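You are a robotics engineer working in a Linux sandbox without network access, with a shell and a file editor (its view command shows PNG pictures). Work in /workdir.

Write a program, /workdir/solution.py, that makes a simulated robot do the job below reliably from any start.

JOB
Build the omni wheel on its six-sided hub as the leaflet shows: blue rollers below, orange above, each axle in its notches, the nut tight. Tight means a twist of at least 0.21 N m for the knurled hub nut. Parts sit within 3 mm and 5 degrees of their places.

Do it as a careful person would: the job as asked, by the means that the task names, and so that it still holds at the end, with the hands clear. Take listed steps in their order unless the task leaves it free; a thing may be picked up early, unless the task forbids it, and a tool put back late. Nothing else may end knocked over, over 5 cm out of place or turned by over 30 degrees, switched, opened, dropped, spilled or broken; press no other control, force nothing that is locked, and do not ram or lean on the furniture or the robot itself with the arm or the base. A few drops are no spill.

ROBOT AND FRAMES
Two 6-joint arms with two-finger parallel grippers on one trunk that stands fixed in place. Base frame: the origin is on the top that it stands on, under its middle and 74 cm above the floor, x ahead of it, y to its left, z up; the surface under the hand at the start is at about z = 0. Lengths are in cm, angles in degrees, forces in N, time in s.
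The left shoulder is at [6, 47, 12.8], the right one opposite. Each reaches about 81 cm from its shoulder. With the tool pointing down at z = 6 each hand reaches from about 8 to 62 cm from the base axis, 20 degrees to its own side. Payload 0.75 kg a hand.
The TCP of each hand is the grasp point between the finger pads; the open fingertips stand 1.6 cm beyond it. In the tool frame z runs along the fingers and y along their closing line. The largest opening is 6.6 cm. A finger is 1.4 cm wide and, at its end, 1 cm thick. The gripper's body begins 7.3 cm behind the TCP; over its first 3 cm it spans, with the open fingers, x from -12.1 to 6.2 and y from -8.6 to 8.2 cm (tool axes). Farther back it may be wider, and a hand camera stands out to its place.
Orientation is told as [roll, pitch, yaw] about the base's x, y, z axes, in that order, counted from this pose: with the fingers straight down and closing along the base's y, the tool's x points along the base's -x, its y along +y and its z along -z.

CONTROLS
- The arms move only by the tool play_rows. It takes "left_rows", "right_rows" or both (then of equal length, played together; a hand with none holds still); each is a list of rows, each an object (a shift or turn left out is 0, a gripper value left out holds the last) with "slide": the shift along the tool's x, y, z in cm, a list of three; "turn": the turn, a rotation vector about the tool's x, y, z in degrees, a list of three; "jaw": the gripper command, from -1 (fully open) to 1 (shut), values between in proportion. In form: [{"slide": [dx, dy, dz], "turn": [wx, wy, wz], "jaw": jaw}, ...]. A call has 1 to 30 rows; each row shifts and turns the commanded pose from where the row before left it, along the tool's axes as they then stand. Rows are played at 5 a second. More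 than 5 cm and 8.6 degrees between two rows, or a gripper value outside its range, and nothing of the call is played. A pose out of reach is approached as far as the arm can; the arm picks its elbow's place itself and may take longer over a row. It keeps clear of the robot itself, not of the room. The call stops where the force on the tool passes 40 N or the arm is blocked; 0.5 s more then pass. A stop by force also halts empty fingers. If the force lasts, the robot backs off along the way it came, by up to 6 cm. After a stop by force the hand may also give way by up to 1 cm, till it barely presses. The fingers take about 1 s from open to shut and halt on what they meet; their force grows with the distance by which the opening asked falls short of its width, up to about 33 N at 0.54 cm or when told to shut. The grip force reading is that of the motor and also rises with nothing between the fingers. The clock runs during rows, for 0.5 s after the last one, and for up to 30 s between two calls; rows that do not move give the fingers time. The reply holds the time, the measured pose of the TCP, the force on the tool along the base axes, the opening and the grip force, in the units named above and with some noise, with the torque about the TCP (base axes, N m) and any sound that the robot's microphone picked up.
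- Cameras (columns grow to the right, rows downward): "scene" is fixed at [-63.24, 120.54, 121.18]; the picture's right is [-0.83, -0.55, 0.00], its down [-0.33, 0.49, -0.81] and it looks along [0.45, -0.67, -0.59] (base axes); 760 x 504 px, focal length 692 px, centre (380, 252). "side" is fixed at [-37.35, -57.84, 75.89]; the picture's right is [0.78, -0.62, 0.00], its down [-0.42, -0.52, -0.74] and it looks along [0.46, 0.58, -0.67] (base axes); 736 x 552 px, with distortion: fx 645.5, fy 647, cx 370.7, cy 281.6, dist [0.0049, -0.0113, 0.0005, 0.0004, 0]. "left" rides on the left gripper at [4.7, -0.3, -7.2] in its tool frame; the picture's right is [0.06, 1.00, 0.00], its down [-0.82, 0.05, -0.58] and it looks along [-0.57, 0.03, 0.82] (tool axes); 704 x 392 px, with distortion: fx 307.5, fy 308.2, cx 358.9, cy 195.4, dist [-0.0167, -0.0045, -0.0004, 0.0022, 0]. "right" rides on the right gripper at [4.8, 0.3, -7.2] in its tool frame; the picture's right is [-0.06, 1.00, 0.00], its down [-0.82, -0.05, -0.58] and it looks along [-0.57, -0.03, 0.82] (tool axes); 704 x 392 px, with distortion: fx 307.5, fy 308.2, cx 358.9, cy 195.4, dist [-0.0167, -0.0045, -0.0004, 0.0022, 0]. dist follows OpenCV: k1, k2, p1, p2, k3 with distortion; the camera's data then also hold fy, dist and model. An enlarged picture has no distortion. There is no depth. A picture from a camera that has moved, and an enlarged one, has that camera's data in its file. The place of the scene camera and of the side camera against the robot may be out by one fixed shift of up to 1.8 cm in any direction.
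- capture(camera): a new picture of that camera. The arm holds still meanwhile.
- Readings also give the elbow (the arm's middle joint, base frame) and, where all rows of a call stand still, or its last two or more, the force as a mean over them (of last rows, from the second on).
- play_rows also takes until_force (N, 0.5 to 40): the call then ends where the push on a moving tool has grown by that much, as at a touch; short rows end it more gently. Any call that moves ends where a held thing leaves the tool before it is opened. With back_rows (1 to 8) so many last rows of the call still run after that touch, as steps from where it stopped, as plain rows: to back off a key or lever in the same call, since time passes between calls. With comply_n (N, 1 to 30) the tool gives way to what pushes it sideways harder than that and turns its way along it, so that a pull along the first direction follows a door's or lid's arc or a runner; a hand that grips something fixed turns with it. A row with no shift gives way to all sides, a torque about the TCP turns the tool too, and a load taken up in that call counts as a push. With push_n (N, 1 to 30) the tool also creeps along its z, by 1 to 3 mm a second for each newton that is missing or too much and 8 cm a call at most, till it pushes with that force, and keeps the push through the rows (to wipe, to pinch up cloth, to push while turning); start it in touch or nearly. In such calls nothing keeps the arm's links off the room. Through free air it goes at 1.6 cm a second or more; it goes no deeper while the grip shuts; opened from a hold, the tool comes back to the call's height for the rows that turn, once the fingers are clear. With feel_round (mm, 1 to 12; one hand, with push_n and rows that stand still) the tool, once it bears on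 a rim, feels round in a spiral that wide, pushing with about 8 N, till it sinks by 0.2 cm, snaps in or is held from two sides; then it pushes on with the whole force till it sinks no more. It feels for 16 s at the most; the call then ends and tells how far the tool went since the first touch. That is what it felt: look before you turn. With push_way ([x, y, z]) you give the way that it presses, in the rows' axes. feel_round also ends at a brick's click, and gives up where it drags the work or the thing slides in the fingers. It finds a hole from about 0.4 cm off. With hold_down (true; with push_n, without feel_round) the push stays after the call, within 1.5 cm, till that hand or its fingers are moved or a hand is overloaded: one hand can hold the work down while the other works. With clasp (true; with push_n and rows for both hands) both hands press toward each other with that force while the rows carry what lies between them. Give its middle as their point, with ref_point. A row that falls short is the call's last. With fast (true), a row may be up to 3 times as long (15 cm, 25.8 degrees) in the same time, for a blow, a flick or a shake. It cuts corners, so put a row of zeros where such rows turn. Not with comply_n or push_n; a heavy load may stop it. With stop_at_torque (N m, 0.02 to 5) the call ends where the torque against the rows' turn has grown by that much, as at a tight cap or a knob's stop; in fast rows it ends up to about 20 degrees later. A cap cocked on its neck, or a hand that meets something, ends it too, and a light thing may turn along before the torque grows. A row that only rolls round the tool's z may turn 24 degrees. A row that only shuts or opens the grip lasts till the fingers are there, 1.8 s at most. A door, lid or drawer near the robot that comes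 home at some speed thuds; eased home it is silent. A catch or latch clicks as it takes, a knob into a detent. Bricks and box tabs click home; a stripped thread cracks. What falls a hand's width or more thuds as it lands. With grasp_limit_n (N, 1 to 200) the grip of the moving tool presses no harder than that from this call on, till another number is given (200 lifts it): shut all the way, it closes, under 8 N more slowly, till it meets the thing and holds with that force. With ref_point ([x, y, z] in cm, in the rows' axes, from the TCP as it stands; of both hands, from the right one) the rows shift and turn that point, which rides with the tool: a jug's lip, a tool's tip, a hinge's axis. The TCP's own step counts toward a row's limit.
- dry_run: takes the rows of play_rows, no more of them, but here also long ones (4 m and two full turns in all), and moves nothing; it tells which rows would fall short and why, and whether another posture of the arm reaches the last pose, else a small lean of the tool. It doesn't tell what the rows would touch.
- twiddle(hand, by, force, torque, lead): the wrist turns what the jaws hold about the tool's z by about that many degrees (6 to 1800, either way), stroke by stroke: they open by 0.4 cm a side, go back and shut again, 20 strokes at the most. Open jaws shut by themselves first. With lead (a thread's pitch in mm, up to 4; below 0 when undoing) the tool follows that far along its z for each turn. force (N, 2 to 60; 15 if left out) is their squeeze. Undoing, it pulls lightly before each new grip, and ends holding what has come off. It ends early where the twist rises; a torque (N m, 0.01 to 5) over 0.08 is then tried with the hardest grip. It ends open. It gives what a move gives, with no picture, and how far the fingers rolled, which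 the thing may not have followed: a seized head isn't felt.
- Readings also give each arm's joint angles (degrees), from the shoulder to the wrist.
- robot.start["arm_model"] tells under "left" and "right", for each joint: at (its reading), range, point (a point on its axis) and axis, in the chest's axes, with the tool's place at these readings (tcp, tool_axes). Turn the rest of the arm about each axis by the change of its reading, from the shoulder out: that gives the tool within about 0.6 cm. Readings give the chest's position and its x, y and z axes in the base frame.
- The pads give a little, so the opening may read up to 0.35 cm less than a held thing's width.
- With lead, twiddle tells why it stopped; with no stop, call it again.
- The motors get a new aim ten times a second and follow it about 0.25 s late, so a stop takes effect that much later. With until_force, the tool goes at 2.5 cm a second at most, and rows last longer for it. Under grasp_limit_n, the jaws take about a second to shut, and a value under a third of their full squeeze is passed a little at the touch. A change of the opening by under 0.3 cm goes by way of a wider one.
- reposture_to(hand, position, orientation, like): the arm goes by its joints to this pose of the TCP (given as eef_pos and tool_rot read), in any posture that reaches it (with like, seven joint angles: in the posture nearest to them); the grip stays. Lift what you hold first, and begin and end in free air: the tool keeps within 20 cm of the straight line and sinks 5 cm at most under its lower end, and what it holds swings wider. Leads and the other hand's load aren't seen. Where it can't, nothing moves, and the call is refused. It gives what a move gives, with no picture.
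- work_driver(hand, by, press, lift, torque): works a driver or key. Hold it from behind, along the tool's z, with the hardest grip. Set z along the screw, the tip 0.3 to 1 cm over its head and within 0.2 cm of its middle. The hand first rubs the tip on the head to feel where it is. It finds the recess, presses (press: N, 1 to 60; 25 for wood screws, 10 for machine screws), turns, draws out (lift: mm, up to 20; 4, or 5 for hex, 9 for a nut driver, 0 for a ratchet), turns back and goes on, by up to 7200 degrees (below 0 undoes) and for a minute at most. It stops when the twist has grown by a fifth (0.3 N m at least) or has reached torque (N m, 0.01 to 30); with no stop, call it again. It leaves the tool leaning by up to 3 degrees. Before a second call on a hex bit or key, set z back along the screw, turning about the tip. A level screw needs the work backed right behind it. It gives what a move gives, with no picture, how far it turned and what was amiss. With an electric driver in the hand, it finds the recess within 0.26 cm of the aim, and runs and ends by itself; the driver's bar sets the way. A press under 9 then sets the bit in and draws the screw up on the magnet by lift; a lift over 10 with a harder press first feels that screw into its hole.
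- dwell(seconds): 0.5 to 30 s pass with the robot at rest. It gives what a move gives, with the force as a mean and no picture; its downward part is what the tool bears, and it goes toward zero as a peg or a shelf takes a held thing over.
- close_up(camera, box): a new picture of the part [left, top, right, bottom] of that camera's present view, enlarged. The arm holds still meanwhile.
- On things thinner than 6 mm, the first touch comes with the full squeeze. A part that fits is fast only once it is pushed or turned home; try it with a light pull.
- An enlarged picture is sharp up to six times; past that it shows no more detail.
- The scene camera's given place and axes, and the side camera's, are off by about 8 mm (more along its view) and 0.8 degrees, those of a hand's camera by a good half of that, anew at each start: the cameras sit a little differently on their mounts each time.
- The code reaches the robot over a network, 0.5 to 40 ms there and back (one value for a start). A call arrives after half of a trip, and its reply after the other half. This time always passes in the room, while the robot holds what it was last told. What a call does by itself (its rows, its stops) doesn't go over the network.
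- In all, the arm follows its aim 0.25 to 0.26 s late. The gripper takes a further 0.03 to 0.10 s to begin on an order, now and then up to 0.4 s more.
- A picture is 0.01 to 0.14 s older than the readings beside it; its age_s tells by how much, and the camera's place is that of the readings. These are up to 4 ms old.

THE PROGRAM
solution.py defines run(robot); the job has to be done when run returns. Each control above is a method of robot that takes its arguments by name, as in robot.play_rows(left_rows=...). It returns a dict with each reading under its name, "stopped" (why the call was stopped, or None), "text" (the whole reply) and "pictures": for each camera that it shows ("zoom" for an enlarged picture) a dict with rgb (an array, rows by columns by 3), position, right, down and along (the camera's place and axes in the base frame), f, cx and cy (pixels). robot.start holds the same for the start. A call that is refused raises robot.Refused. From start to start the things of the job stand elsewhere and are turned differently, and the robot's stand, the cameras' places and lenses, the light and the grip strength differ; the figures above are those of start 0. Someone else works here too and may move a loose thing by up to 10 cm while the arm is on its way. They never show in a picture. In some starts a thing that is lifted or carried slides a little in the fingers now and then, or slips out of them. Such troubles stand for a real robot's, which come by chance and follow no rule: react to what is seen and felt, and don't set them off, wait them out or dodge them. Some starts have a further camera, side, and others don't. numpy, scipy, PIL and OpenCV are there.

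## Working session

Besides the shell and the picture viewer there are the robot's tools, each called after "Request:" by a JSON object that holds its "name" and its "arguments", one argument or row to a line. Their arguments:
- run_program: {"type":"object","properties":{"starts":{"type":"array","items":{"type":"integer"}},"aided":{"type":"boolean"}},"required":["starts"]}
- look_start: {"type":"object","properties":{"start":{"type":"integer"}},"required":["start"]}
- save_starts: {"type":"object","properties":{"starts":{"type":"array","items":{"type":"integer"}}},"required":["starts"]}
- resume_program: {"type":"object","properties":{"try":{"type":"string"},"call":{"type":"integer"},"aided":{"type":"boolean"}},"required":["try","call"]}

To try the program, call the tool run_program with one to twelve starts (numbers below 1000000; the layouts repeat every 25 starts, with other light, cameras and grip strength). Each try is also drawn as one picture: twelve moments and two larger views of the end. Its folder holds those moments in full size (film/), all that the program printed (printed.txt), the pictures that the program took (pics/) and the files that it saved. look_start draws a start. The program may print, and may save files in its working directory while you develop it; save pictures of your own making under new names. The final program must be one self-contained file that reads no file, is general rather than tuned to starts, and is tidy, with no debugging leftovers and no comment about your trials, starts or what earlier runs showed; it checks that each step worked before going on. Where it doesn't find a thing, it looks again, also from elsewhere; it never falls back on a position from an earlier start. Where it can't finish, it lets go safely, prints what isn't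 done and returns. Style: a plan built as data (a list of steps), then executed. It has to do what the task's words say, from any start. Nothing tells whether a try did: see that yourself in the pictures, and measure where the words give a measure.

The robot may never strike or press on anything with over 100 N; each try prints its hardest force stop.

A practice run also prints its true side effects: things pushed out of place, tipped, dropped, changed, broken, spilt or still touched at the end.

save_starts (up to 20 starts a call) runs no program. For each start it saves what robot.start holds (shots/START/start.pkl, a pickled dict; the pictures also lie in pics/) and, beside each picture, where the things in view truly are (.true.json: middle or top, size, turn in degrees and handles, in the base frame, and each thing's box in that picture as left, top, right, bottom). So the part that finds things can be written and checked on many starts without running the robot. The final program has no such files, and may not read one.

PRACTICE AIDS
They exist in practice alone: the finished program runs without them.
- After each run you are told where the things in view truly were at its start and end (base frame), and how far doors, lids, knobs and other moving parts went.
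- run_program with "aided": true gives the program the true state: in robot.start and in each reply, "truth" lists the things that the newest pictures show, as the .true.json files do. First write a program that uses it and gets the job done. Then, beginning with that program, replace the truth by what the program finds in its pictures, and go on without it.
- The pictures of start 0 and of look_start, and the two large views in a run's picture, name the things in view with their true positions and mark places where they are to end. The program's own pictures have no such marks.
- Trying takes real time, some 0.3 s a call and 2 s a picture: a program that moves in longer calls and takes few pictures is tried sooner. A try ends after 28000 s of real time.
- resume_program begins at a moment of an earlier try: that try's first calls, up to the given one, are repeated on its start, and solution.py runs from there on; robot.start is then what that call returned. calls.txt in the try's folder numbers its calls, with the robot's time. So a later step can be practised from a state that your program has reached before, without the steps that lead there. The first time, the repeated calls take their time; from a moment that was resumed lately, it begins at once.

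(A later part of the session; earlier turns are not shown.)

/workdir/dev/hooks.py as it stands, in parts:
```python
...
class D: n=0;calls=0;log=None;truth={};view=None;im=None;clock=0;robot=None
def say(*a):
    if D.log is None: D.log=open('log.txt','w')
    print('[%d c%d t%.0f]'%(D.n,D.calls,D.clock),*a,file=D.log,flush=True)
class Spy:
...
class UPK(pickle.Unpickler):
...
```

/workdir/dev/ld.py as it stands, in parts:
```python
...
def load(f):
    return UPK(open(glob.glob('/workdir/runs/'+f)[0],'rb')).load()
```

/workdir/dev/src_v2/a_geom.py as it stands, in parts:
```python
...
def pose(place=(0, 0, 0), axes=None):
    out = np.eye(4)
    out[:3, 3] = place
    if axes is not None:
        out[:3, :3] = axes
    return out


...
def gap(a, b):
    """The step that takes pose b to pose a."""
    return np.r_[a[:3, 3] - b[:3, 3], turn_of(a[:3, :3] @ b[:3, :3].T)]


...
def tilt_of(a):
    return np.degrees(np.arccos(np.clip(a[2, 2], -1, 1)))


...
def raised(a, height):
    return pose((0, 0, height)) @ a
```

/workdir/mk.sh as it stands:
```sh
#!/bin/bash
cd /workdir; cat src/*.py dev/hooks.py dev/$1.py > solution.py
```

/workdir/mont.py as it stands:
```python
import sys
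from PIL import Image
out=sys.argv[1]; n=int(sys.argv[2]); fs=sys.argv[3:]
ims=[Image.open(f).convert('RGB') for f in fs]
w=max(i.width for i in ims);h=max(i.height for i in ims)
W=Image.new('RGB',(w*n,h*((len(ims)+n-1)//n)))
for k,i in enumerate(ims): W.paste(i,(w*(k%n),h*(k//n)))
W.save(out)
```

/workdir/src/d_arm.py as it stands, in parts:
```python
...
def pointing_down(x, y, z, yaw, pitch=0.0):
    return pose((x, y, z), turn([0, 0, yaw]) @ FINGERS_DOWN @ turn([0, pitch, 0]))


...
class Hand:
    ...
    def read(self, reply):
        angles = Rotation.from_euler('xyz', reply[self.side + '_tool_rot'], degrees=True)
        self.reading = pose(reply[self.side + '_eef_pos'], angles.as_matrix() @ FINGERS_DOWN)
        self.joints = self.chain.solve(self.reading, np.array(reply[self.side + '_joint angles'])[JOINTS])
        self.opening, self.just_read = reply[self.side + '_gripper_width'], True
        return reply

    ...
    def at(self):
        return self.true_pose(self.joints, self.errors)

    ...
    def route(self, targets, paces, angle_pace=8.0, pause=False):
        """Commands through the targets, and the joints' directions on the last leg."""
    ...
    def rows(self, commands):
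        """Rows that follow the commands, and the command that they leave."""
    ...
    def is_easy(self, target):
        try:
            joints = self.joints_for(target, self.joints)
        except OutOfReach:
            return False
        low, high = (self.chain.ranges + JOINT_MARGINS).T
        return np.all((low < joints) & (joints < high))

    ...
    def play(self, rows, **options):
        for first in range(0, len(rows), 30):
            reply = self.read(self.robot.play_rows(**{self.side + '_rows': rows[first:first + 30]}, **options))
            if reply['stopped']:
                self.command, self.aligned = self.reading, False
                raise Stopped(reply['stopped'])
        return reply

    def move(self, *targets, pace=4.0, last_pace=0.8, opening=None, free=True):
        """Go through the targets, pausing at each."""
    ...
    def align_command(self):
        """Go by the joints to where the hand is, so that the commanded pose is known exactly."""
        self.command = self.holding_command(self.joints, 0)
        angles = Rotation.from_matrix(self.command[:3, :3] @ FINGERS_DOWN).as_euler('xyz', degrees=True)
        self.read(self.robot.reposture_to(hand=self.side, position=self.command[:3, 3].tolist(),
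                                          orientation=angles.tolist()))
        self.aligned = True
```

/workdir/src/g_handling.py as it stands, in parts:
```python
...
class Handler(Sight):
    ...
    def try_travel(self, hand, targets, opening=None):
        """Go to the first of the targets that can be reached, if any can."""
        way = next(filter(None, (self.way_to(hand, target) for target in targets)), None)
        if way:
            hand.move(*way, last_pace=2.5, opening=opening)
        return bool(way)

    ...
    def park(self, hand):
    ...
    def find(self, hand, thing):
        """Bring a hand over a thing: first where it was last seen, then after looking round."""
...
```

```bash
cd /workdir && sed -n 555,654p runs/032_start0/log.txt | grep -v "   fit" | cut -c1-250
```

```text
[90 c403 t417] STEP lay in orange roller 4 right cpu 58
[90 c454 t425]  move r [  7.8 -37.   11.3] yaw 90 miss [ 0.2   0.07 -0.05]
[91 c455 t425]    recognise orange roller  [0.83] 0.1s
[91 c455 t425] inspect orange roller True [  6.64 -33.2    1.54] 88.3
[91 c527 t436]  move r [  6.6 -33.3   3.5] yaw 88 miss [-0.05  0.04 -0.  ]
[92 c528 t436]    track orange roller True [0.8] 0.1s
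[92 c529 t437]  move r [  6.5 -33.3   1.2] yaw 89 miss [-0.02 -0.1   0.05]
[92 c530 t439] grasp orange roller w 2.03 in hand [-0.11  0.   -0.34]
[92 c531 t440]  move r [  6.5 -33.5   3.7] yaw 88 miss [-0.09 -0.07 -0.04]
[92 c533 t445]  move r [16.2 -5.5  7.1] yaw 10 miss [-0.14  0.12  0.02]
[93 c534 t445]    track orange roller True [0.79] 0.1s
[93 c534 t445]    recognise wheel  [0.84] 0.2s
[93 c534 t445]    track wheel True [0.84] 0.4s
[93 c534 t445] see_both in hand [-0.15 -0.   -0.36] w 2.03 wheel [16.04 -1.49 -0.06] 5.6
[93 c535 t446]  move r [16.2 -5.4  6.9] yaw 10 miss [-0.03 -0.05 -0.03]
[93 c536 t448]  move r [16.2 -5.4  5.7] yaw 10 miss [ 0.06 -0.06 -0.02]
[93 c537 t449]  move r [16.2 -5.4  6.9] yaw 10 miss [0.   0.09 0.18]
[93 c538 t451]  move r [16.2 -5.4  5.7] yaw 10 miss [-0.06  0.06 -0.02]
[94 c539 t451]    track orange roller True [0.83] 0.1s
[94 c539 t451]    track wheel True [0.84] 0.2s
[94 c539 t451] see_both in hand [-0.15 -0.01 -0.36] w 2.03 wheel [16.04 -1.49 -0.06] 5.6
[94 c539 t451] OFFSET [-0.05  0.05  1.58 -0.    0.21  0.15]
[94 c540 t452] OFFSET [-0.03  0.02  0.97  0.    0.18 -0.14]
[95 c542 t453]    track orange roller True [0.8] 0.1s
[95 c542 t453]    track wheel True [0.85] 0.2s
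[95 c542 t453] see_both in hand [-0.14 -0.01 -0.37] w 2.03 wheel [16.05 -1.46 -0.07] 5.5
[95 c542 t453] OFFSET [-0.04 -0.03  0.36 -0.    0.54  0.48]
[95 c544 t457]  move r [16.7 -5.9 10.5] yaw 10 miss [-0.17  0.19  0.23]
[96 c546 t458]    recognise wheel  [0.83] 0.2s
[96 c546 t458]    track wheel True [0.83] 0.5s
[96 c546 t458] HOME True 0.77 226 x 0.05 y [-0.01 -0.01] z [-0.23 -0.12]
[96 c546 t458] TWIST [0.01 0.76] [0.76 0.76 0.77] 128
[96 c546 t458] TRUTH hub [15.5 -2.3  3.5] -116.0 0 [('low', 'r0.0', 1.6, -116.0, 0), ('mid', 'r0.0', 3.6, -116.0, 0), ('blu', 'r4.0', 2.0, -86.0, 13), ('blu', 'r3.8', 2.0, -26.0, 16), ('blu', 'r3.9', 2.0, -86.0, 14), ('blu', 'r4.0', 2.0, -147.0, 7), 
[96 c546 t458] STEP lay in orange roller 5 right cpu 72
[96 c597 t466]  move r [  3.1 -36.7  11.3] yaw 90 miss [-0.07 -0.08 -0.04]
[97 c598 t466]    recognise orange roller  [0.83] 0.1s
[97 c598 t466] inspect orange roller True [  1.7  -33.08   1.49] 88.5
[97 c628 t472]  move r [  1.7 -33.1   3.4] yaw 89 miss [ 0.11 -0.02 -0.13]
[98 c629 t472]    track orange roller True [0.82] 0.2s
[98 c630 t473] !! play_rows s body; short by 0.6 cm and 0.0 degrees)
right joints allow a turn about the tool's z of: [0.0, -10.0]
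chest position: [-0.0, 0.0, 12.8]
chest axes: [[1.0, 0.0, 0.0], [0.0, 1.0, 0.0], [0.0, 0.0, 1.0]]
[98 c630 t473]  move r [  1.6 -33.1   1.2] yaw 89 miss [ 0.02 -0.05  0.88]
[98 c631 t474]  move r [  1.6 -33.1   2.7] yaw 89 miss [ 0.03 -0.04  0.89]
[98 c632 t476]  move r [  1.6 -33.1   1.2] yaw 89 miss [ 0.05 -0.07  0.83]
[98 c633 t477]  move r [  1.6 -33.1   2.7] yaw 89 miss [ 0.06 -0.07  0.66]
[98 c634 t479]  move r [  1.6 -33.1   1.2] yaw 89 miss [ 0.18 -0.05  0.7 ]
[98 c635 t480]  move r [  1.6 -33.1   2.7] yaw 89 miss [ 0.07 -0.15  0.6 ]
[98 c636 t481] !! play_rows s body; short by 0.3 cm and 0.0 degrees)
right joints allow a turn about the tool's z of: [0.0, -10.0]
chest position: [-0.0, 0.0, 12.8]
chest axes: [[1.0, 0.0, 0.0], [0.0, 1.0, 0.0], [0.0, 0.0, 1.0]]
[98 c636 t481]  move r [  1.6 -33.1   1.2] yaw 89 miss [ 0.02 -0.06  0.98]
[98 c637 t482]  move r [  1.6 -33.1   2.7] yaw 89 miss [ 0.06 -0.25  0.79]
[98 c638 t484]  move r [  1.6 -33.1   1.2] yaw 89 miss [ 0.06 -0.04  1.12]
[98 c639 t485]  move r [  1.6 -33.1   2.7] yaw 89 miss [ 0.07 -0.23  0.8 ]
[98 c640 t487]  move r [  1.6 -33.1   1.2] yaw 89 miss [-0.06 -0.1   1.04]
[98 c640 t487] Trouble lay in orange roller 5 Trouble('the fingers do not get round the orange roller') | grasp:1329 < pick:1344 < put_roller:1615
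[98 c640 t487] TRUTH hub [15.5 -2.3  3.5] -116.0 0 [('low', 'r0.0', 1.6, -116.0, 0), ('mid', 'r0.0', 3.6, -116.0, 0), ('blu', 'r4.0', 2.0, -86.0, 13), ('blu', 'r3.8', 2.0, -26.0, 16), ('blu', 'r3.9', 2.0, -86.0, 14), ('blu', 'r4.0', 2.0, -147.0, 7), 
[98 c640 t487] STEP empty the hands  cpu 79
[98 c642 t490]  move r [  1.6 -33.   10.5] yaw 89 miss [-0.    0.06  0.83]
[98 c643 t491] TRUTH hub [15.5 -2.3  3.5] -116.0 0 [('low', 'r0.0', 1.6, -116.0, 0), ('mid', 'r0.0', 3.6, -116.0, 0), ('blu', 'r4.0', 2.0, -86.0, 13), ('blu', 'r3.8', 2.0, -26.0, 16), ('blu', 'r3.9', 2.0, -86.0, 14), ('blu', 'r4.0', 2.0, -147.0, 7), 
[98 c643 t491] STEP lay in orange roller 5 right cpu 79
[98 c646 t494]  move r [ 16. -28.  20.] yaw 90 miss [0.05 0.21 0.68]
[99 c647 t494] survey {'lower carrier': [], 'blue roller': [], 'hub nut': [], 'middle carrier': [], 'star cover': [[16.8, -36.2]], 'orange roller': [[1.6, -33.3]], 'hub': []}
[99 c649 t496]  move r [  1.6 -33.8   6.8] yaw 90 miss [ 0.23 -0.16  1.01]
[100 c650 t496]    recognise orange roller  [0.85] 0.1s
[100 c650 t496] inspect orange roller True [  1.65 -33.12   1.54] 88.5
[100 c664 t501]  move r [  1.7 -33.1   3.5] yaw 89 miss [ 0.15 -0.17  0.89]
[101 c665 t501]    track orange roller True [0.83] 0.2s
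[101 c666 t502] !! play_rows s body; short by 0.4 cm and 0.0 degrees)
right joints allow a turn about the tool's z of: [0.0, -10.0]
chest position: [-0.0, 0.0, 12.8]
chest axes: [[1.0, 0.0, 0.0], [0.0, 1.0, 0.0], [0.0, 0.0, 1.0]]
[101 c666 t502]  move r [  1.7 -33.3   1.1] yaw 88 miss [ 0.31 -0.26  1.28]
[101 c667 t503]  move r [  1.7 -33.3   2.6] yaw 88 miss [ 0.54 -0.94  0.26]
[101 c668 t505]  move r [  1.7 -33.3   1.1] yaw 88 miss [ 0.39 -0.35  1.09]
[101 c669 t506]  move r [  1.7 -33.3   2.6] yaw 88 miss [ 0.43 -0.35  0.99]
[101 c670 t507]  move r [  1.7 -33.3   1.1] yaw 88 miss [ 0.28 -0.32  1.31]
[101 c671 t508]  move r [  1.7 -33.3   2.6] yaw 88 miss [ 0.66 -0.95  0.32]
[101 c672 t510]  move r [  1.7 -33.3   1.1] yaw 88 miss [ 0.41 -0.35  1.18]
[101 c673 t511]  move r [  1.7 -33.3   2.6] yaw 88 miss [-0.62  0.69  0.75]
[101 c674 t513]  move r [  1.7 -33.3   1.1] yaw 88 miss [ 0.42 -0.4   1.21]
[101 c675 t514]  move r [  1.7 -33.3   2.6] yaw 88 miss [-0.32  0.22  0.78]
[101 c676 t515]  move r [  1.7 -33.3   1.1] yaw 88 miss [ 0.45 -0.38  1.22]
[101 c676 t515] Trouble lay in orange roller 5 Trouble('the fingers do not get round the orange roller') | grasp:1329 < pick:1344 < put_roller:1615
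```

```bash
cd /workdir && ls runs/032_start0 | grep -v "^p[0-9]\|^state"; sed -n '628,631p' runs/032_start0/calls.txt | cut -c1-600; python - <<'E'
import sys;sys.path.insert(0,'dev')
print(open('dev/ld.py').read())
E
```

```text
calls.txt
film
film.png
log.txt
pics
printed.txt
solution.py
628 471.9 s play_rows
629 471.9 s close_up
630 473.2 s play_rows
631 474.5 s play_rows
import sys,os,glob
sys.path.insert(0,'/workdir');os.chdir('/tmp')
from solution import *
import solution as S
def load(f):
    return UPK(open(glob.glob('/workdir/runs/'+f)[0],'rb')).load()
```

```bash
cd /workdir && cat > dev/e23.py <<'E'
def run(robot):
    D.robot=robot=Spy(robot)
    b=UPK(open('/workdir/runs/032_start0/state0546.pkl','rb')).load()[0];h=b.hands[1]
    for x in b.hands: x.read(robot.start);x.align_command()
    b.park(h);say('NOTE errors',h.errors)
    short=lambda t:t[:t.find('right joints allow')][-330:].replace('\n',' | ')
    for pitch in (0,9,-9,15,-15):
        t=pointing_down(1.65,-33.1,1.2,89,pitch)
        for dy,dz in ((0,0),(0,-.5),(0,-1),(0,-2),(-.5,0),(-1,0),(-2,0)):
            try: rows=h.rows(h.route([raised(t,9),pose((0,dy,dz))@t],[40.]*2,50.)[0])[0]
            except OutOfReach: say('NOTE',pitch,dy,dz,'out');continue
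            say('NOTE',pitch,dy,dz,h.is_easy(t),robot.dry_run(right_rows=rows)['text'][:260].replace('\n',' | '))
    for pitch in (0,9,-9):
        t=pointing_down(1.65,-33.1,3.4,89,pitch)
        if b.try_travel(h,[raised(t,3)],3.3):
            for z in (0,-.4):
                rows,h.command=h.rows(h.route([raised(t,z)],[1.])[0]);r=h.play(rows);say('NOTE played',pitch,z,gap(h.at,raised(t,z))[:3],r['stopped'],short(r['text']),[k for k in r if k not in robot.start])
            h.move(raised(t,6));h.align_command()
E
./mk.sh e23
```

```text
(no output)
```

Request:
{"name": "run_program", "arguments": {
  "starts": [0]
}}

```text
start 0: the program ran to its end; ended at 27 s after 58 calls; force stops 0; side effects: none; picture: runs/039_start0/film.png
truly, at the start (base frame, cm): six-sided hub middle [18.5, -5.9, 3.5], turned -114.0 degrees; lower carrier middle [14.5, 13.9, 1.2], turned -93.0 degrees; middle carrier middle [15.0, -21.1, 1.6], turned -93.0 degrees; star cover middle [14.5, -33.7, 0.8], turned -93.0 degrees; blue roller middle [1.6, 27.5, 1.5], turned -93.0 degrees; blue roller middle [1.2, 20.5, 1.5], turned -93.0 degrees; blue roller middle [0.8, 13.5, 1.5], turned -93.0 degrees; blue roller middle [6.4, 27.2, 1.5], turned -93.0 degrees; blue roller middle [6.0, 20.2, 1.5], turned -93.0 degrees; blue roller middle [5.6, 13.2, 1.5], turned -93.0 degrees; orange roller middle [1.5, -19.8, 1.5], turned -93.0 degrees; orange roller middle [1.2, -26.8, 1.5], turned -93.0 degrees; orange roller middle [0.8, -33.8, 1.5], turned -93.0 degrees; orange roller middle [6.3, -20.0, 1.5], turned -93.0 degrees; orange roller middle [6.0, -27.0, 1.5], turned -93.0 degrees; orange roller middle [5.6, -34.0, 1.5], turned -93.0 degrees
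truly, at the end (base frame, cm): six-sided hub middle [18.5, -5.9, 3.5], turned -114.0 degrees; lower carrier middle [14.5, 13.9, 1.2], turned -93.0 degrees; middle carrier middle [15.0, -21.1, 1.6], turned -93.0 degrees; star cover middle [14.5, -33.7, 0.8], turned -93.0 degrees; blue roller middle [1.6, 27.5, 1.5], turned -93.0 degrees; blue roller middle [1.2, 20.5, 1.5], turned -93.0 degrees; blue roller middle [0.8, 13.5, 1.5], turned -93.0 degrees; blue roller middle [6.4, 27.2, 1.5], turned -93.0 degrees; blue roller middle [6.0, 20.2, 1.5], turned -93.0 degrees; blue roller middle [5.6, 13.2, 1.5], turned -93.0 degrees; orange roller middle [1.5, -19.8, 1.5], turned -93.0 degrees; orange roller middle [1.2, -26.8, 1.5], turned -93.0 degrees; orange roller middle [0.8, -33.8, 1.5], turned -93.0 degrees; orange roller middle [6.3, -20.0, 1.5], turned -93.0 degrees; orange roller middle [6.0, -27.0, 1.5], turned -93.0 degrees; orange roller middle [5.6, -34.0, 1.5], turned -93.0 degrees
```

```bash
cd /workdir; grep -E "NOTE|!!" runs/039_start0/log.txt | cut -d']' -f2- | cut -c1-330
```

```text
 NOTE errors [-0.14  0.54 -1.04  3.52 -2.65 -1.41  0.74 -0.24  0.03  0.01 -0.09  0.17 -0.09 -0.04 -0.49 -0.69  0.18]
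 NOTE 0 0 0 True right hand would fall short: row 2 (row 2: the arm would meet the robot's body; short by 1.8 cm and 0.0 degrees; no clear posture reaches the last pose from here; it does with the tool turned by [-11.0, -11.0, 0.0] degrees about the base axes)
 NOTE 0 0 -0.5 True right hand would fall short: row 2 (row 2: the arm would meet the robot's body; short by 2.4 cm and 0.0 degrees; no clear posture reaches the last pose from here; it does with the tool turned by [-11.0, -11.0, 0.0] degrees about the base axes)
 NOTE 0 0 -1 True right hand would fall short: row 2 (row 2: the arm would meet the robot's body; short by 2.8 cm and 1.0 degrees; no clear posture reaches the last pose from here; it does with the tool turned by [-11.0, -11.0, 0.0] degrees about the base axes)
 NOTE 0 0 -2 True right hand would fall short: row 2 (row 2: the arm would meet the robot's body; short by 3.8 cm and 1.0 degrees; no clear posture reaches the last pose from here; it does with the tool turned by [-21.0, -21.0, 0.0] degrees about the base axes)
 NOTE 0 -0.5 0 True right hand would fall short: row 2 (row 2: the arm would meet the robot's body; short by 1.8 cm and 0.0 degrees; no clear posture reaches the last pose from here; it does with the tool turned by [-15.0, 0.0, -1.0] degrees about the base axes)
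 NOTE 0 -1 0 True right hand would fall short: row 2 (row 2: the arm would meet the robot's body; short by 4.0 cm and 1.0 degrees; no clear posture reaches the last pose from here; it does with the tool turned by [-21.0, -21.0, -1.0] degrees about the base axes)
 NOTE 0 -2 0 True right hand would fall short: row 2 (row 2: the arm would meet the robot's body; short by 4.4 cm and 1.0 degrees; no clear posture reaches the last pose from here)
 NOTE 9 0 0 True every row is in reach
 NOTE 9 0 -0.5 True every row is in reach
 NOTE 9 0 -1 True every row is in reach
 NOTE 9 0 -2 True right hand would fall short: row 2 (row 2: the arm would meet the robot's body; short by 0.3 cm and 0.0 degrees; no clear posture reaches the last pose from here; it does with the tool turned by [-11.0, -11.0, 2.0] degrees about the base axes)
 NOTE 9 -0.5 0 True right hand would fall short: row 2 (row 2: the arm would meet the robot's body; short by 1.3 cm and 0.0 degrees; no clear posture reaches the last pose from here; it does with the tool turned by [-11.0, -11.0, 1.0] degrees about the base axes)
 NOTE 9 -1 0 True right hand would fall short: row 2 (row 2: the arm would meet the robot's body; short by 1.4 cm and 0.0 degrees; no clear posture reaches the last pose from here; it does with the tool turned by [-11.0, -11.0, 1.0] degrees about the base axes)
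 NOTE 9 -2 0 True right hand would fall short: row 2 (row 2: the arm would meet the robot's body; short by 4.7 cm and 1.0 degrees; no clear posture reaches the last pose from here)
 NOTE -9 0 0 True right hand would fall short: row 3 (row 3: the arm would meet the robot's body; short by 2.4 cm and 0.0 degrees; no clear posture reaches the last pose from here; it does with the tool turned by [-21.0, -21.0, -4.0] degrees about the base axes)
 NOTE -9 0 -0.5 True right hand would fall short: row 3 (row 3: the arm would meet the robot's body; short by 2.8 cm and 0.0 degrees; no clear posture reaches the last pose from here; it does with the tool turned by [-21.0, -21.0, -4.0] degrees about the base axes)
 NOTE -9 0 -1 True right hand would fall short: row 3 (row 3: the arm would meet the robot's body; short by 3.6 cm and 1.0 degrees; no clear posture reaches the last pose from here; it does with the tool turned by [-21.0, -21.0, -4.0] degrees about the base axes)
 NOTE -9 0 -2 True right hand would fall short: row 3 (row 3: the arm would meet the robot's body; short by 4.5 cm and 1.0 degrees; no clear posture reaches the last pose from here; it does with the tool turned by [-30.0, 0.0, -2.0] degrees about the base axes)
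 NOTE -9 -0.5 0 True right hand would fall short: row 3 (row 3: the arm would meet the robot's body; short by 3.8 cm and 1.0 degrees; no clear posture reaches the last pose from here; it does with the tool turned by [-30.0, 0.0, -2.0] degrees about the base axes)
 NOTE -9 -1 0 True right hand would fall short: row 3 (row 3: the arm would meet the robot's body; short by 4.6 cm and 1.0 degrees; no clear posture reaches the last pose from here; it does with the tool turned by [-30.0, 0.0, -2.0] degrees about the base axes)
 NOTE -9 -2 0 True right hand would fall short: row 3 (row 3: the arm would meet the robot's body; short by 4.6 cm and 1.0 degrees; no clear posture reaches the last pose from here)
 NOTE 15 0 0 True every row is in reach
 NOTE 15 0 -0.5 True every row is in reach
 NOTE 15 0 -1 True every row is in reach
 NOTE 15 0 -2 True every row is in reach
 NOTE 15 -0.5 0 True every row is in reach
 NOTE 15 -1 0 True right hand would fall short: row 3 (row 3: the arm would meet the robot's body; short by 0.4 cm and 0.0 degrees; no clear posture reaches the last pose from here; it does with the tool turned by [-11.0, -10.0, 3.0] degrees about the base axes)
 NOTE 15 -2 0 True right hand would fall short: row 3 (row 3: the arm would meet the robot's body; short by 4.3 cm and 1.0 degrees; no clear posture reaches the last pose from here)
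 NOTE -15 0 0 True right hand would fall short: row 3 (row 3: the arm would meet the robot's body; short by 3.8 cm and 1.0 degrees; no clear posture reaches the last pose from here; it does with the tool turned by [-30.0, 0.0, -2.0] degrees about the base axes)
 NOTE -15 0 -0.5 True right hand would fall short: row 3 (row 3: the arm would meet the robot's body; short by 4.3 cm and 1.0 degrees; no clear posture reaches the last pose from here; it does with the tool turned by [-30.0, 0.0, -2.0] degrees about the base axes)
 NOTE -15 0 -1 True right hand would fall short: row 3 (row 3: the arm would meet the robot's body; short by 4.9 cm and 1.0 degrees; no clear posture reaches the last pose from here; it does with the tool turned by [-30.0, 0.0, -2.0] degrees about the base axes)
 NOTE -15 0 -2 True right hand would fall short: row 3 (row 3: the arm would meet the robot's body; short by 5.8 cm and 1.0 degrees; no clear posture reaches the last pose from here)
 NOTE -15 -0.5 0 True right hand would fall short: row 3 (row 3: the arm would meet the robot's body; short by 4.5 cm and 1.0 degrees; no clear posture reaches the last pose from here; it does with the tool turned by [-30.0, 0.0, -2.0] degrees about the base axes)
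 NOTE -15 -1 0 True right hand would fall short: row 3 (row 3: the arm would meet the robot's body; short by 4.8 cm and 1.0 degrees; no clear posture reaches the last pose from here)
 NOTE -15 -2 0 True right hand would fall short: row 3 (row 3: the arm would meet the robot's body; short by 4.9 cm and 1.0 degrees; no clear posture reaches the last pose from here)
 NOTE played 0 0 [-0.03 -0.2  -0.09] None -0.4] | left_elbow: [10.02, 47.15, 43.28] | right_eef_pos: [3.05, -34.37, 4.73] | right_tool_rot: [-3.9, 1.8, 89.2] | right_wrist_force: [0.4, 0.4, 1.7] | right_moment: [-0.05, -0.01, 0.03] | right_gripper_width: 3.3 | right_gripper_force: 0.0 | right_joint angles: [107.9, -32.2, 0.0, 15
 NOTE played 0 -0.4 [-0.05 -0.14 -0.02] None .4] | left_elbow: [10.02, 47.15, 43.28] | right_eef_pos: [3.02, -34.31, 4.41] | right_tool_rot: [-3.9, 1.9, 89.3] | right_wrist_force: [-0.2, 0.7, 2.4] | right_moment: [-0.05, -0.01, -0.04] | right_gripper_width: 3.3 | right_gripper_force: 0.0 | right_joint angles: [108.0, -31.4, 0.0,
 NOTE played 9 0 [0.01 0.01 0.05] None  -0.4] | left_elbow: [10.02, 47.15, 43.28] | right_eef_pos: [3.06, -34.04, 5.02] | right_tool_rot: [-3.7, 11.4, 89.1] | right_wrist_force: [1.8, 0.7, 2.1] | right_moment: [0.0, -0.06, -0.01] | right_gripper_width: 3.3 | right_gripper_force: 0.0 | right_joint angles: [103.9, -23.4, 0.0, 150.
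 NOTE played 9 -0.4 [ 0.05 -0.14 -0.02] None 0.4] | left_elbow: [10.02, 47.15, 43.28] | right_eef_pos: [3.09, -34.19, 4.55] | right_tool_rot: [-3.7, 11.4, 89.3] | right_wrist_force: [0.5, 0.9, 2.6] | right_moment: [-0.09, 0.01, -0.07] | right_gripper_width: 3.3 | right_gripper_force: 0.0 | right_joint angles: [103.9, -22.9, 0.0,
 !! play_rows s body; short by 0.5 cm and 0.0 degrees)
 NOTE played -9 0 [0.03 0.04 1.31] None right_moment: [-0.08, -0.05, -0.07] | right_gripper_width: 3.3 | right_gripper_force: 0.1 | right_joint angles: [113.1, -42.8, 0.0, 158.9, -8.2, 58.5, 27.6] | right_elbow: [12.06, -61.86, 38.71] | right hand out of reach, approached as far as the arm can: row 3 (row 3: the arm would meet t
 !! play_rows s body; short by 0.4 cm and 1.0 degrees)
 NOTE played -9 -0.4 [-0.02  0.09  1.62] None  | right_moment: [-0.05, -0.06, -0.04] | right_gripper_width: 3.3 | right_gripper_force: 0.1 | right_joint angles: [113.1, -42.6, 0.0, 159.0, -8.2, 58.1, 27.6] | right_elbow: [12.19, -61.69, 39.0] | right hand out of reach, approached as far as the arm can: row 1 (row 1: the arm woul
```

```bash
cd /workdir && grep -n "STEP\|Trouble\|NOTE" runs/032_start24/log.txt | cut -c1-200 | head -60; n=$(grep -n "STEP lay in blue roller 4" runs/032_start24/log.txt | head -1 | cut -d: -f1); sed -n "$n,+95p" runs/032_start24/log.txt | grep -v "   fit\|  track\|  recog" | cut -c1-200
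```

```text
1:[0 c0 t0] STEP ready the left hand left cpu 1
25:[6 c25 t25] STEP ready the right hand right cpu 4
50:[12 c48 t48] STEP stand the hub clear left cpu 7
63:[16 c60 t58] NOTE move wheel [21.83  3.26] 21.7 -> [17.5  1.5] 21.7
75:[18 c72 t74] NOTE moved [17.45  1.34 -0.03] 21.6 {'blue roller': set(), 'orange roller': set()}
78:[18 c72 t74] STEP put on the lower carrier left cpu 9
108:[23 c93 t104] STEP settle the lower carrier left cpu 12
115:[24 c96 t105] STEP lay in blue roller 1 left cpu 12
161:[30 c141 t142] STEP lay in blue roller 2 left cpu 18
206:[38 c174 t175] STEP lay in blue roller 3 left cpu 22
247:[44 c201 t203] STEP lay in blue roller 4 left cpu 26
355:[57 c260 t270] Trouble lay in blue roller 4 Trouble('the blue roller does not go into its notches') | put_roller:1625
357:[57 c260 t270] STEP empty the hands  cpu 33
363:[57 c267 t283] STEP lay in blue roller 4 left cpu 33
457:[68 c323 t342] Trouble lay in blue roller 4 Trouble('the blue roller does not go into its notches') | put_roller:1625
459:[68 c323 t342] STEP empty the hands  cpu 39
465:[68 c330 t355] STEP lay in blue roller 4 left cpu 40
561:[80 c385 t408] Trouble lay in blue roller 4 Trouble('the blue roller does not go into its notches') | put_roller:1625
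563:[80 c385 t408] STEP empty the hands  cpu 46
569:[80 c392 t421] STEP lay in blue roller 4 right cpu 46
578:[82 c401 t435] Trouble lay in blue roller 4 OutOfReach('the blue roller cannot be reached') | grasp:1323 < pick:1344 < put_roller:1615
580:[82 c401 t435] STEP empty the hands  cpu 55
583:[82 c404 t441] STEP lay in blue roller 4 left cpu 55
690:[97 c476 t515] Trouble lay in blue roller 4 Trouble('the blue roller does not go into its notches') | put_roller:1625
692:[97 c476 t515] STEP empty the hands  cpu 61
698:[97 c483 t528] STEP lay in blue roller 4 left cpu 61
800:[108 c548 t599] Trouble lay in blue roller 4 Trouble('the blue roller does not go into its notches') | put_roller:1625
802:[108 c548 t599] STEP empty the hands  cpu 68
808:[108 c555 t612] STEP lay in blue roller 4 left cpu 68
908:[119 c618 t677] Trouble lay in blue roller 4 Trouble('the blue roller does not go into its notches') | put_roller:1625
910:[119 c618 t677] STEP empty the hands  cpu 74
916:[119 c625 t690] STEP lay in blue roller 4 right cpu 74
925:[121 c634 t703] Trouble lay in blue roller 4 OutOfReach('the blue roller cannot be reached') | grasp:1323 < pick:1344 < put_roller:1615
927:[121 c634 t703] STEP empty the hands  cpu 82
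930:[121 c637 t709] STEP park the left hand left cpu 82
932:[121 c637 t709] STEP park the right hand right cpu 82
[44 c201 t203] STEP lay in blue roller 4 left cpu 26
[44 c204 t208]  move l [10.8 33.8  6.8] yaw -90 miss [-0.01  0.05  0.17]
[45 c205 t208] inspect blue roller True [10.78 33.12  1.52] -99.1
[45 c207 t211]  move l [10.8 33.1  3.5] yaw -99 miss [-0.02  0.07  0.  ]
[46 c209 t213]  move l [10.8 33.1  1.2] yaw -99 miss [-0.   -0.11 -0.04]
[46 c210 t214] grasp blue roller w 2.04 in hand [ 0.11  0.   -0.4 ]
[46 c211 t215]  move l [10.8 33.   3.6] yaw -99 miss [-0.04  0.08  0.04]
[46 c217 t221]  move l [13.6 -0.1  4.7] yaw -68 miss [ 0.13 -0.11 -0.1 ]
[47 c218 t221] see_both in hand [ 0.09  0.01 -0.4 ] w 2.04 wheel [17.26  1.41 -0.01] 21.4
[47 c219 t222]  move l [13.6 -0.1  4.5] yaw -68 miss [ 0.03  0.15 -0.23]
[47 c220 t223]  move l [13.6 -0.1  3.3] yaw -68 miss [-0.02 -0.02  0.03]
[48 c221 t223] see_both in hand [ 0.09  0.01 -0.4 ] w 2.04 wheel [17.24  1.4  -0.02] 21.3
[48 c221 t223] OFFSET [ 0.03  0.01  1.65 -0.01  2.19  0.3 ]
[48 c222 t225] OFFSET [ 0.09 -0.02  1.11 -0.    2.11  0.2 ]
[49 c224 t226] see_both in hand [ 0.1   0.01 -0.42] w 2.04 wheel [17.26  1.37 -0.01] 21.8
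[49 c224 t226] OFFSET [ 0.1  -0.05  1.04 -0.   -0.6  -0.9 ]
[49 c225 t228]  move l [13.6 -0.2  4.4] yaw -68 miss [ 0.06  0.07 -0.08]
[49 c226 t230]  move l [13.6 -0.2  3.2] yaw -68 miss [ 0.   -0.12  0.09]
[49 c227 t231]  move l [13.6 -0.2  4.4] yaw -68 miss [-0.04 -0.03 -0.07]
[49 c228 t233]  move l [13.6 -0.2  3.2] yaw -68 miss [-0.06  0.07  0.  ]
[49 c229 t234]  move l [13.6 -0.2  4.4] yaw -68 miss [-0.08  0.02 -0.07]
[49 c230 t236]  move l [13.6 -0.2  3.2] yaw -68 miss [ 0.09  0.06 -0.1 ]
[50 c231 t236] see_both in hand [ 0.09  0.01 -0.4 ] w 2.04 wheel [17.27  1.4  -0.01] 21.9
[50 c231 t236] OFFSET [ 0.01  0.09  1.49  0.    0.41 -0.07]
[50 c232 t238] OFFSET [-0.01  0.08  1.23  0.    0.31 -0.04]
[50 c233 t239]  move l [13.6 -0.2  4.5] yaw -68 miss [0.07 0.03 0.03]
[50 c234 t241]  move l [13.6 -0.2  3.3] yaw -68 miss [-0.    0.04  0.09]
[51 c235 t241] see_both in hand [ 0.09  0.01 -0.4 ] w 2.04 wheel [17.26  1.37 -0.01] 21.7
[51 c235 t241] OFFSET [-0.05  0.03  1.69 -0.   -0.16 -0.04]
[51 c236 t242] OFFSET [ 0.05 -0.05  1.17 -0.   -0.45 -0.16]
[51 c237 t244]  move l [13.6 -0.2  4.5] yaw -68 miss [-0.01 -0.01 -0.08]
[51 c238 t246]  move l [13.6 -0.2  3.3] yaw -68 miss [-0.01  0.   -0.11]
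[52 c239 t246] see_both in hand [ 0.09  0.01 -0.4 ] w 2.04 wheel [17.26  1.36 -0.01] 21.7
[52 c239 t246] OFFSET [-0.01 -0.01  1.49 -0.    0.13  0.24]
[52 c240 t247] OFFSET [ 0.05 -0.03  1.2   0.   -0.05  0.06]
[52 c241 t249]  move l [13.6 -0.2  4.5] yaw -68 miss [-0.02 -0.01  0.05]
[52 c242 t250]  move l [13.6 -0.2  3.3] yaw -68 miss [-0.05 -0.04  0.11]
[53 c243 t250] see_both in hand [ 0.09  0.01 -0.4 ] w 2.04 wheel [17.25  1.37 -0.02] 21.7
[53 c243 t250] OFFSET [ 0.03 -0.05  1.71 -0.   -0.15 -0.17]
[53 c244 t252] OFFSET [ 0.02 -0.04  1.15 -0.   -0.23 -0.28]
[54 c246 t253] see_both in hand [ 0.09  0.01 -0.42] w 2.04 wheel [17.26  1.38 -0.02] 21.8
[54 c246 t253] OFFSET [ 0.09 -0.12  1.02 -0.01  2.01  0.32]
[54 c247 t255]  move l [13.6 -0.2  4.4] yaw -69 miss [ 0.03 -0.09  0.19]
[54 c248 t256]  move l [13.6 -0.2  3.2] yaw -69 miss [0.05 0.02 0.17]
[55 c249 t256] see_both in hand [ 0.09  0.01 -0.4 ] w 2.04 wheel [17.27  1.38 -0.01] 21.7
[55 c249 t256] OFFSET [ 0.01  0.05  1.75 -0.02 -2.65 -0.83]
[55 c250 t258] OFFSET [ 0.09 -0.02  1.32 -0.03 -2.8  -1.22]
[55 c251 t259]  move l [13.6 -0.2  4.5] yaw -68 miss [ 0.04  0.06 -0.43]
[55 c252 t261]  move l [13.6 -0.2  3.3] yaw -68 miss [-0.02 -0.   -0.04]
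[56 c253 t261] see_both in hand [ 0.09  0.01 -0.4 ] w 2.04 wheel [17.27  1.37 -0.03] 21.7
[56 c253 t261] OFFSET [-0.02 -0.    1.58 -0.   -0.01 -0.1 ]
```

```bash
cd /workdir && python mont.py v/m.png 2 runs/032_start24/p047.jpg runs/032_start24/p048.jpg runs/032_start24/p049.jpg runs/032_start24/p054.jpg; ls runs/032_start24/film; grep "TRUTH" runs/032_start24/log.txt | sed -n 7,9p | cut -c1-400
```

```text
00_0s.png
01_36s.png
02_61s.png
03_103s.png
04_129s.png
05_183s.png
06_228s.png
07_316s.png
08_393s.png
09_543s.png
10_638s.png
11_712s.png
[30 c141 t142] TRUTH hub [14.7  0.4  3.5] -102.0 0 [('low', 'r0.0', 1.6, -102.0, 0), ('blu', 'r4.0', 2.0, -72.0, 26)]
[38 c174 t175] TRUTH hub [14.7  0.4  3.5] -102.0 0 [('low', 'r0.0', 1.6, -103.0, 0), ('blu', 'r4.0', 2.0, -73.0, 26), ('blu', 'r4.0', 2.0, -132.0, 13)]
[44 c201 t203] TRUTH hub [14.7  0.4  3.5] -102.0 0 [('low', 'r0.0', 1.6, -102.0, 0), ('blu', 'r4.0', 2.0, -72.0, 23), ('blu', 'r4.0', 2.0, -131.0, 5), ('blu', 'r4.0', 2.0, -132.0, 11)]
```

View /workdir/v/m.png

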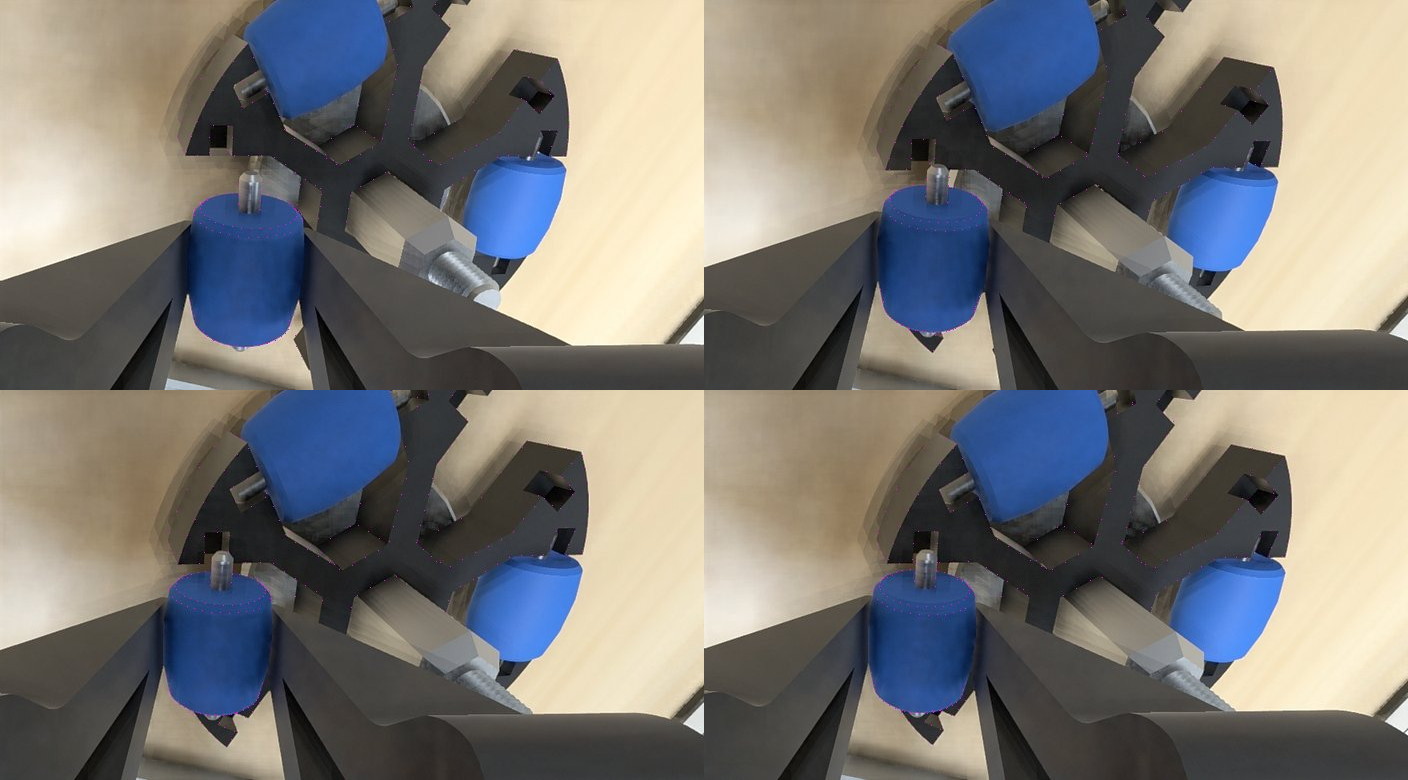

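View /workdir/runs/032_start24/film.png

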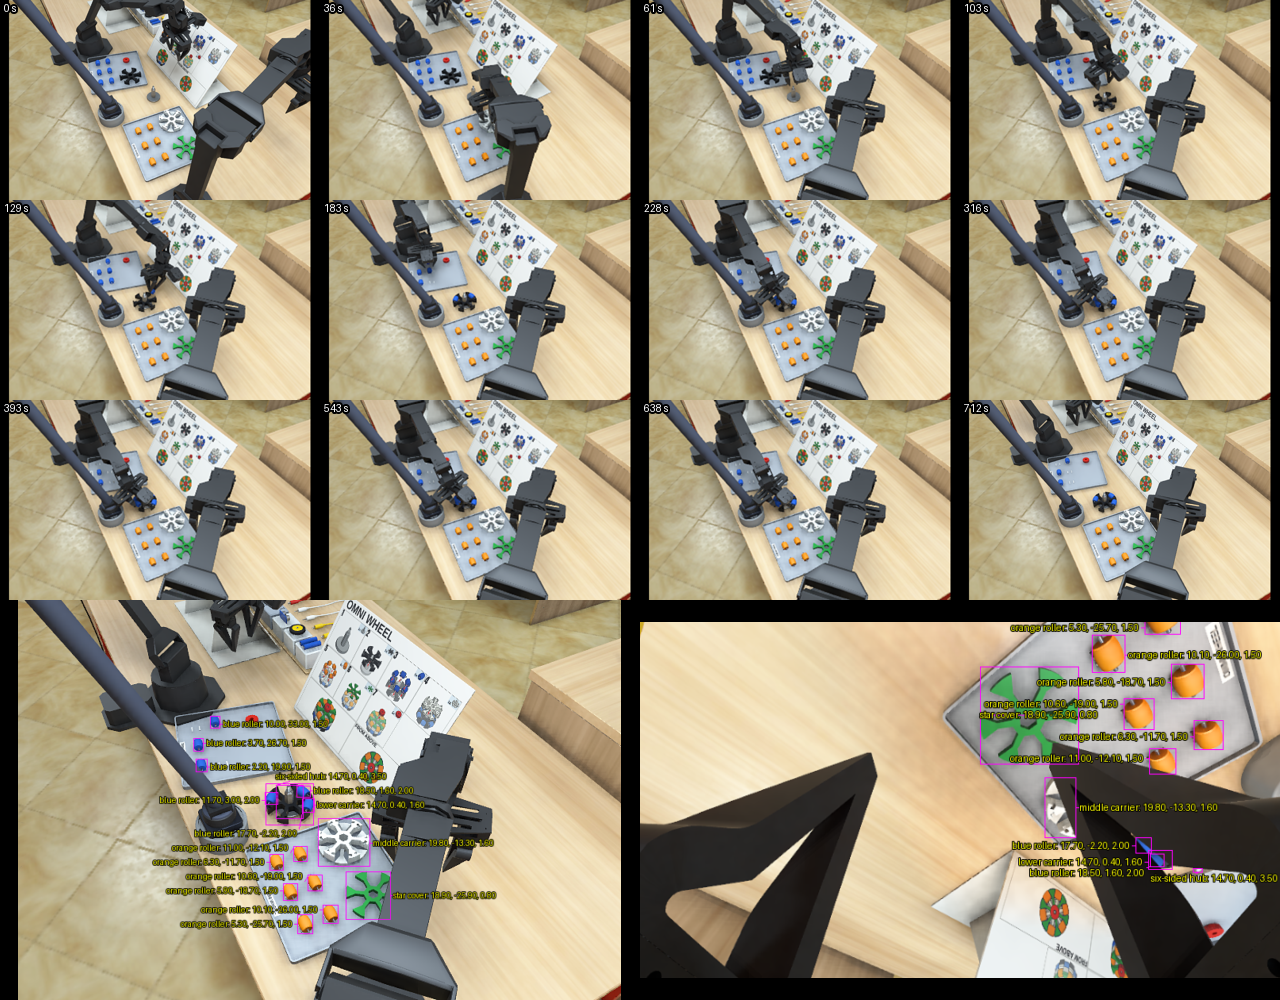

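```bash
cd /workdir && ls runs/032_start24/state* | head -20; cat > /tmp/a.py <<'E'
import sys;sys.path.insert(0,'/workdir/dev')
from ld import *
b,st,c=load('032_start24/state0323.pkl') if len(sys.argv)>1 else load('032_start24/state0330.pkl')
print(b.hands[0].errors)
for f in ('0260','0267','0323'):
    try: b,st,c=load('032_start24/state%s.pkl'%f)
    except Exception as e: print(f,e);continue
    h=b.hands[0];print(f,h.at[:3,3],h.at[:3,2],tilt_of(h.at),b.wheel.at[:3,3],h.reading[:3,3])
E
python /tmp/a.py; grep -h "moved\|^.*TRUTH hub" runs/032_start*/log.txt | grep -A1 "moved" | cut -c1-110 | head -40; for s in 0 2 4 5 7 12 13 14 18 24; do echo -n "$s: "; grep -h "see_both" runs/032_start$s/log.txt | sed -n 8p | sed 's/.*wheel//' | tr '\n' ' '; grep -h "TRUTH hub" runs/032_start$s/log.txt | sed -n 6p | cut -c1-60; done
```

```text
runs/032_start24/state0000.pkl
runs/032_start24/state0025.pkl
runs/032_start24/state0048.pkl
runs/032_start24/state0072.pkl
runs/032_start24/state0093.pkl
runs/032_start24/state0096.pkl
runs/032_start24/state0141.pkl
runs/032_start24/state0174.pkl
runs/032_start24/state0201.pkl
runs/032_start24/state0267.pkl
runs/032_start24/state0330.pkl
runs/032_start24/state0392.pkl
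runs/032_start24/state0404.pkl
runs/032_start24/state0483.pkl
runs/032_start24/state0555.pkl
runs/032_start24/state0625.pkl
runs/032_start24/state0637.pkl
[-0.83  0.58 -0.24 -7.17 -0.1  -0.31  0.46  0.26  0.03 -0.02 -0.12 -0.02  0.07 -0.81 -0.27 -0.23 -0.2 ]
0260 list index out of range
0267 [10.66 32.91 10.63] [ 0.01  0.01 -1.  ] 179.1890079023618 [17.25  1.37 -0.02] [ 8.11 32.21 12.43]
0323 list index out of range
[18 c72 t73] NOTE moved [16.93 -1.58 -0.04] 7.7 {'blue roller': set(), 'orange roller': set()}
[18 c72 t73] TRUTH hub [15.5 -2.2  3.5] -115.0 0 []
--
[71 c281 t318] NOTE moved [19.38 -2.52 -0.02] -90.7 {'blue roller': {0, 1, 2, 3, 5}, 'orange roller': set()}
[71 c281 t318] TRUTH hub [20.2 -1.9  3.5] 151.0 0 [('low', 'r0.0', 1.6, 151.0, 0), ('blu', 'r4.0', 2.0, -179.0
--
[58 c235 t266] NOTE moved [17.57 -2.09 -0.01] -113.1 {'blue roller': {0, 1, 2, 3, 5}, 'orange roller': set()}
[58 c235 t266] TRUTH hub [18.1 -1.5  3.5] 129.0 0 [('low', 'r0.1', 1.6, 127.0, 0), ('blu', 'r4.1', 2.0, -143.0
--
[18 c72 t73] NOTE moved [17.46 -1.56 -0.03] -21.5 {'blue roller': set(), 'orange roller': set()}
[18 c72 t73] TRUTH hub [18.5 -0.6  3.5] -81.0 0 []
--
[72 c293 t333] NOTE moved [17.15 -1.6  -0.02] -149.3 {'blue roller': {0, 1, 2, 3, 4}, 'orange roller': set()}
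[72 c293 t333] TRUTH hub [18.3 -0.7  3.5] 149.0 0 [('low', 'r0.0', 1.6, 153.0, 0), ('blu', 'r4.1', 2.0, 63.0, 
--
[18 c72 t73] NOTE moved [17.37  0.29 -0.04] -38.4 {'blue roller': set(), 'orange roller': set()}
[18 c72 t73] TRUTH hub [17.   0.6  3.5] -98.0 0 []
--
[18 c72 t74] NOTE moved [17.45  1.34 -0.03] 21.6 {'blue roller': set(), 'orange roller': set()}
[18 c72 t74] TRUTH hub [14.7  0.5  3.5] -102.0 0 []
--
[18 c72 t74] NOTE moved [17.69  1.63 -0.04] -25.3 {'blue roller': set(), 'orange roller': set()}
[18 c72 t74] TRUTH hub [17.   1.4  3.5] -86.0 0 []
--
[18 c72 t72] NOTE moved [17.45  0.82 -0.03] 19.3 {'blue roller': set(), 'orange roller': set()}
[18 c72 t72] TRUTH hub [18.   0.9  3.5] -101.0 0 []
--
[22 c86 t88] NOTE moved [17.57 -1.58 -0.02] 6.8 {'blue roller': set(), 'orange roller': set()}
[22 c86 t88] TRUTH hub [17.9 -1.4  3.5] -113.0 0 []
0:  [16.93 -1.87 -0.02] 7.1 [24 c96 t103] TRUTH hub [15.5 -2.3  3.5] -115.0 0 [('low', '
2:  [17.49  0.22 -0.01] -34.1 [24 c100 t112] TRUTH hub [17.   0.5  3.5] -98.0 0 [('low', '
4:  [17.74  1.66 -0.01] -24.7 [24 c96 t106] TRUTH hub [17.1  1.4  3.5] -86.0 0 [('low', 'r
5:  [17.63  0.69  0.01] 19.1 [24 c96 t103] TRUTH hub [18.   0.8  3.5] -101.0 0 [('low', '
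7:  [17.58 -1.81 -0.  ] 6.7 [28 c110 t118] TRUTH hub [17.9 -1.5  3.5] -114.0 0 [('low', 
12:  [19.6  -2.52  0.01] -21.5 [31 c120 t132] TRUTH hub [20.3 -2.   3.5] -79.0 0 [('low', '
13:  [19.01 -0.51  0.03] -36.6 [30 c116 t126] TRUTH hub [17.7 -1.2  3.5] -99.0 0 [('low', '
14:  [17.51 -2.05  0.  ] 16.3 [28 c109 t115] TRUTH hub [18.  -1.6  3.5] -102.0 0 [('low', 
18:  [17.38 -1.4   0.01] -25.1 [24 c96 t104] TRUTH hub [18.5 -0.6  3.5] -81.0 0 [('low', 'r
24:  [17.3   1.44 -0.02] 20.8 [24 c96 t105] TRUTH hub [14.7  0.4  3.5] -102.0 0 [('low', '
```

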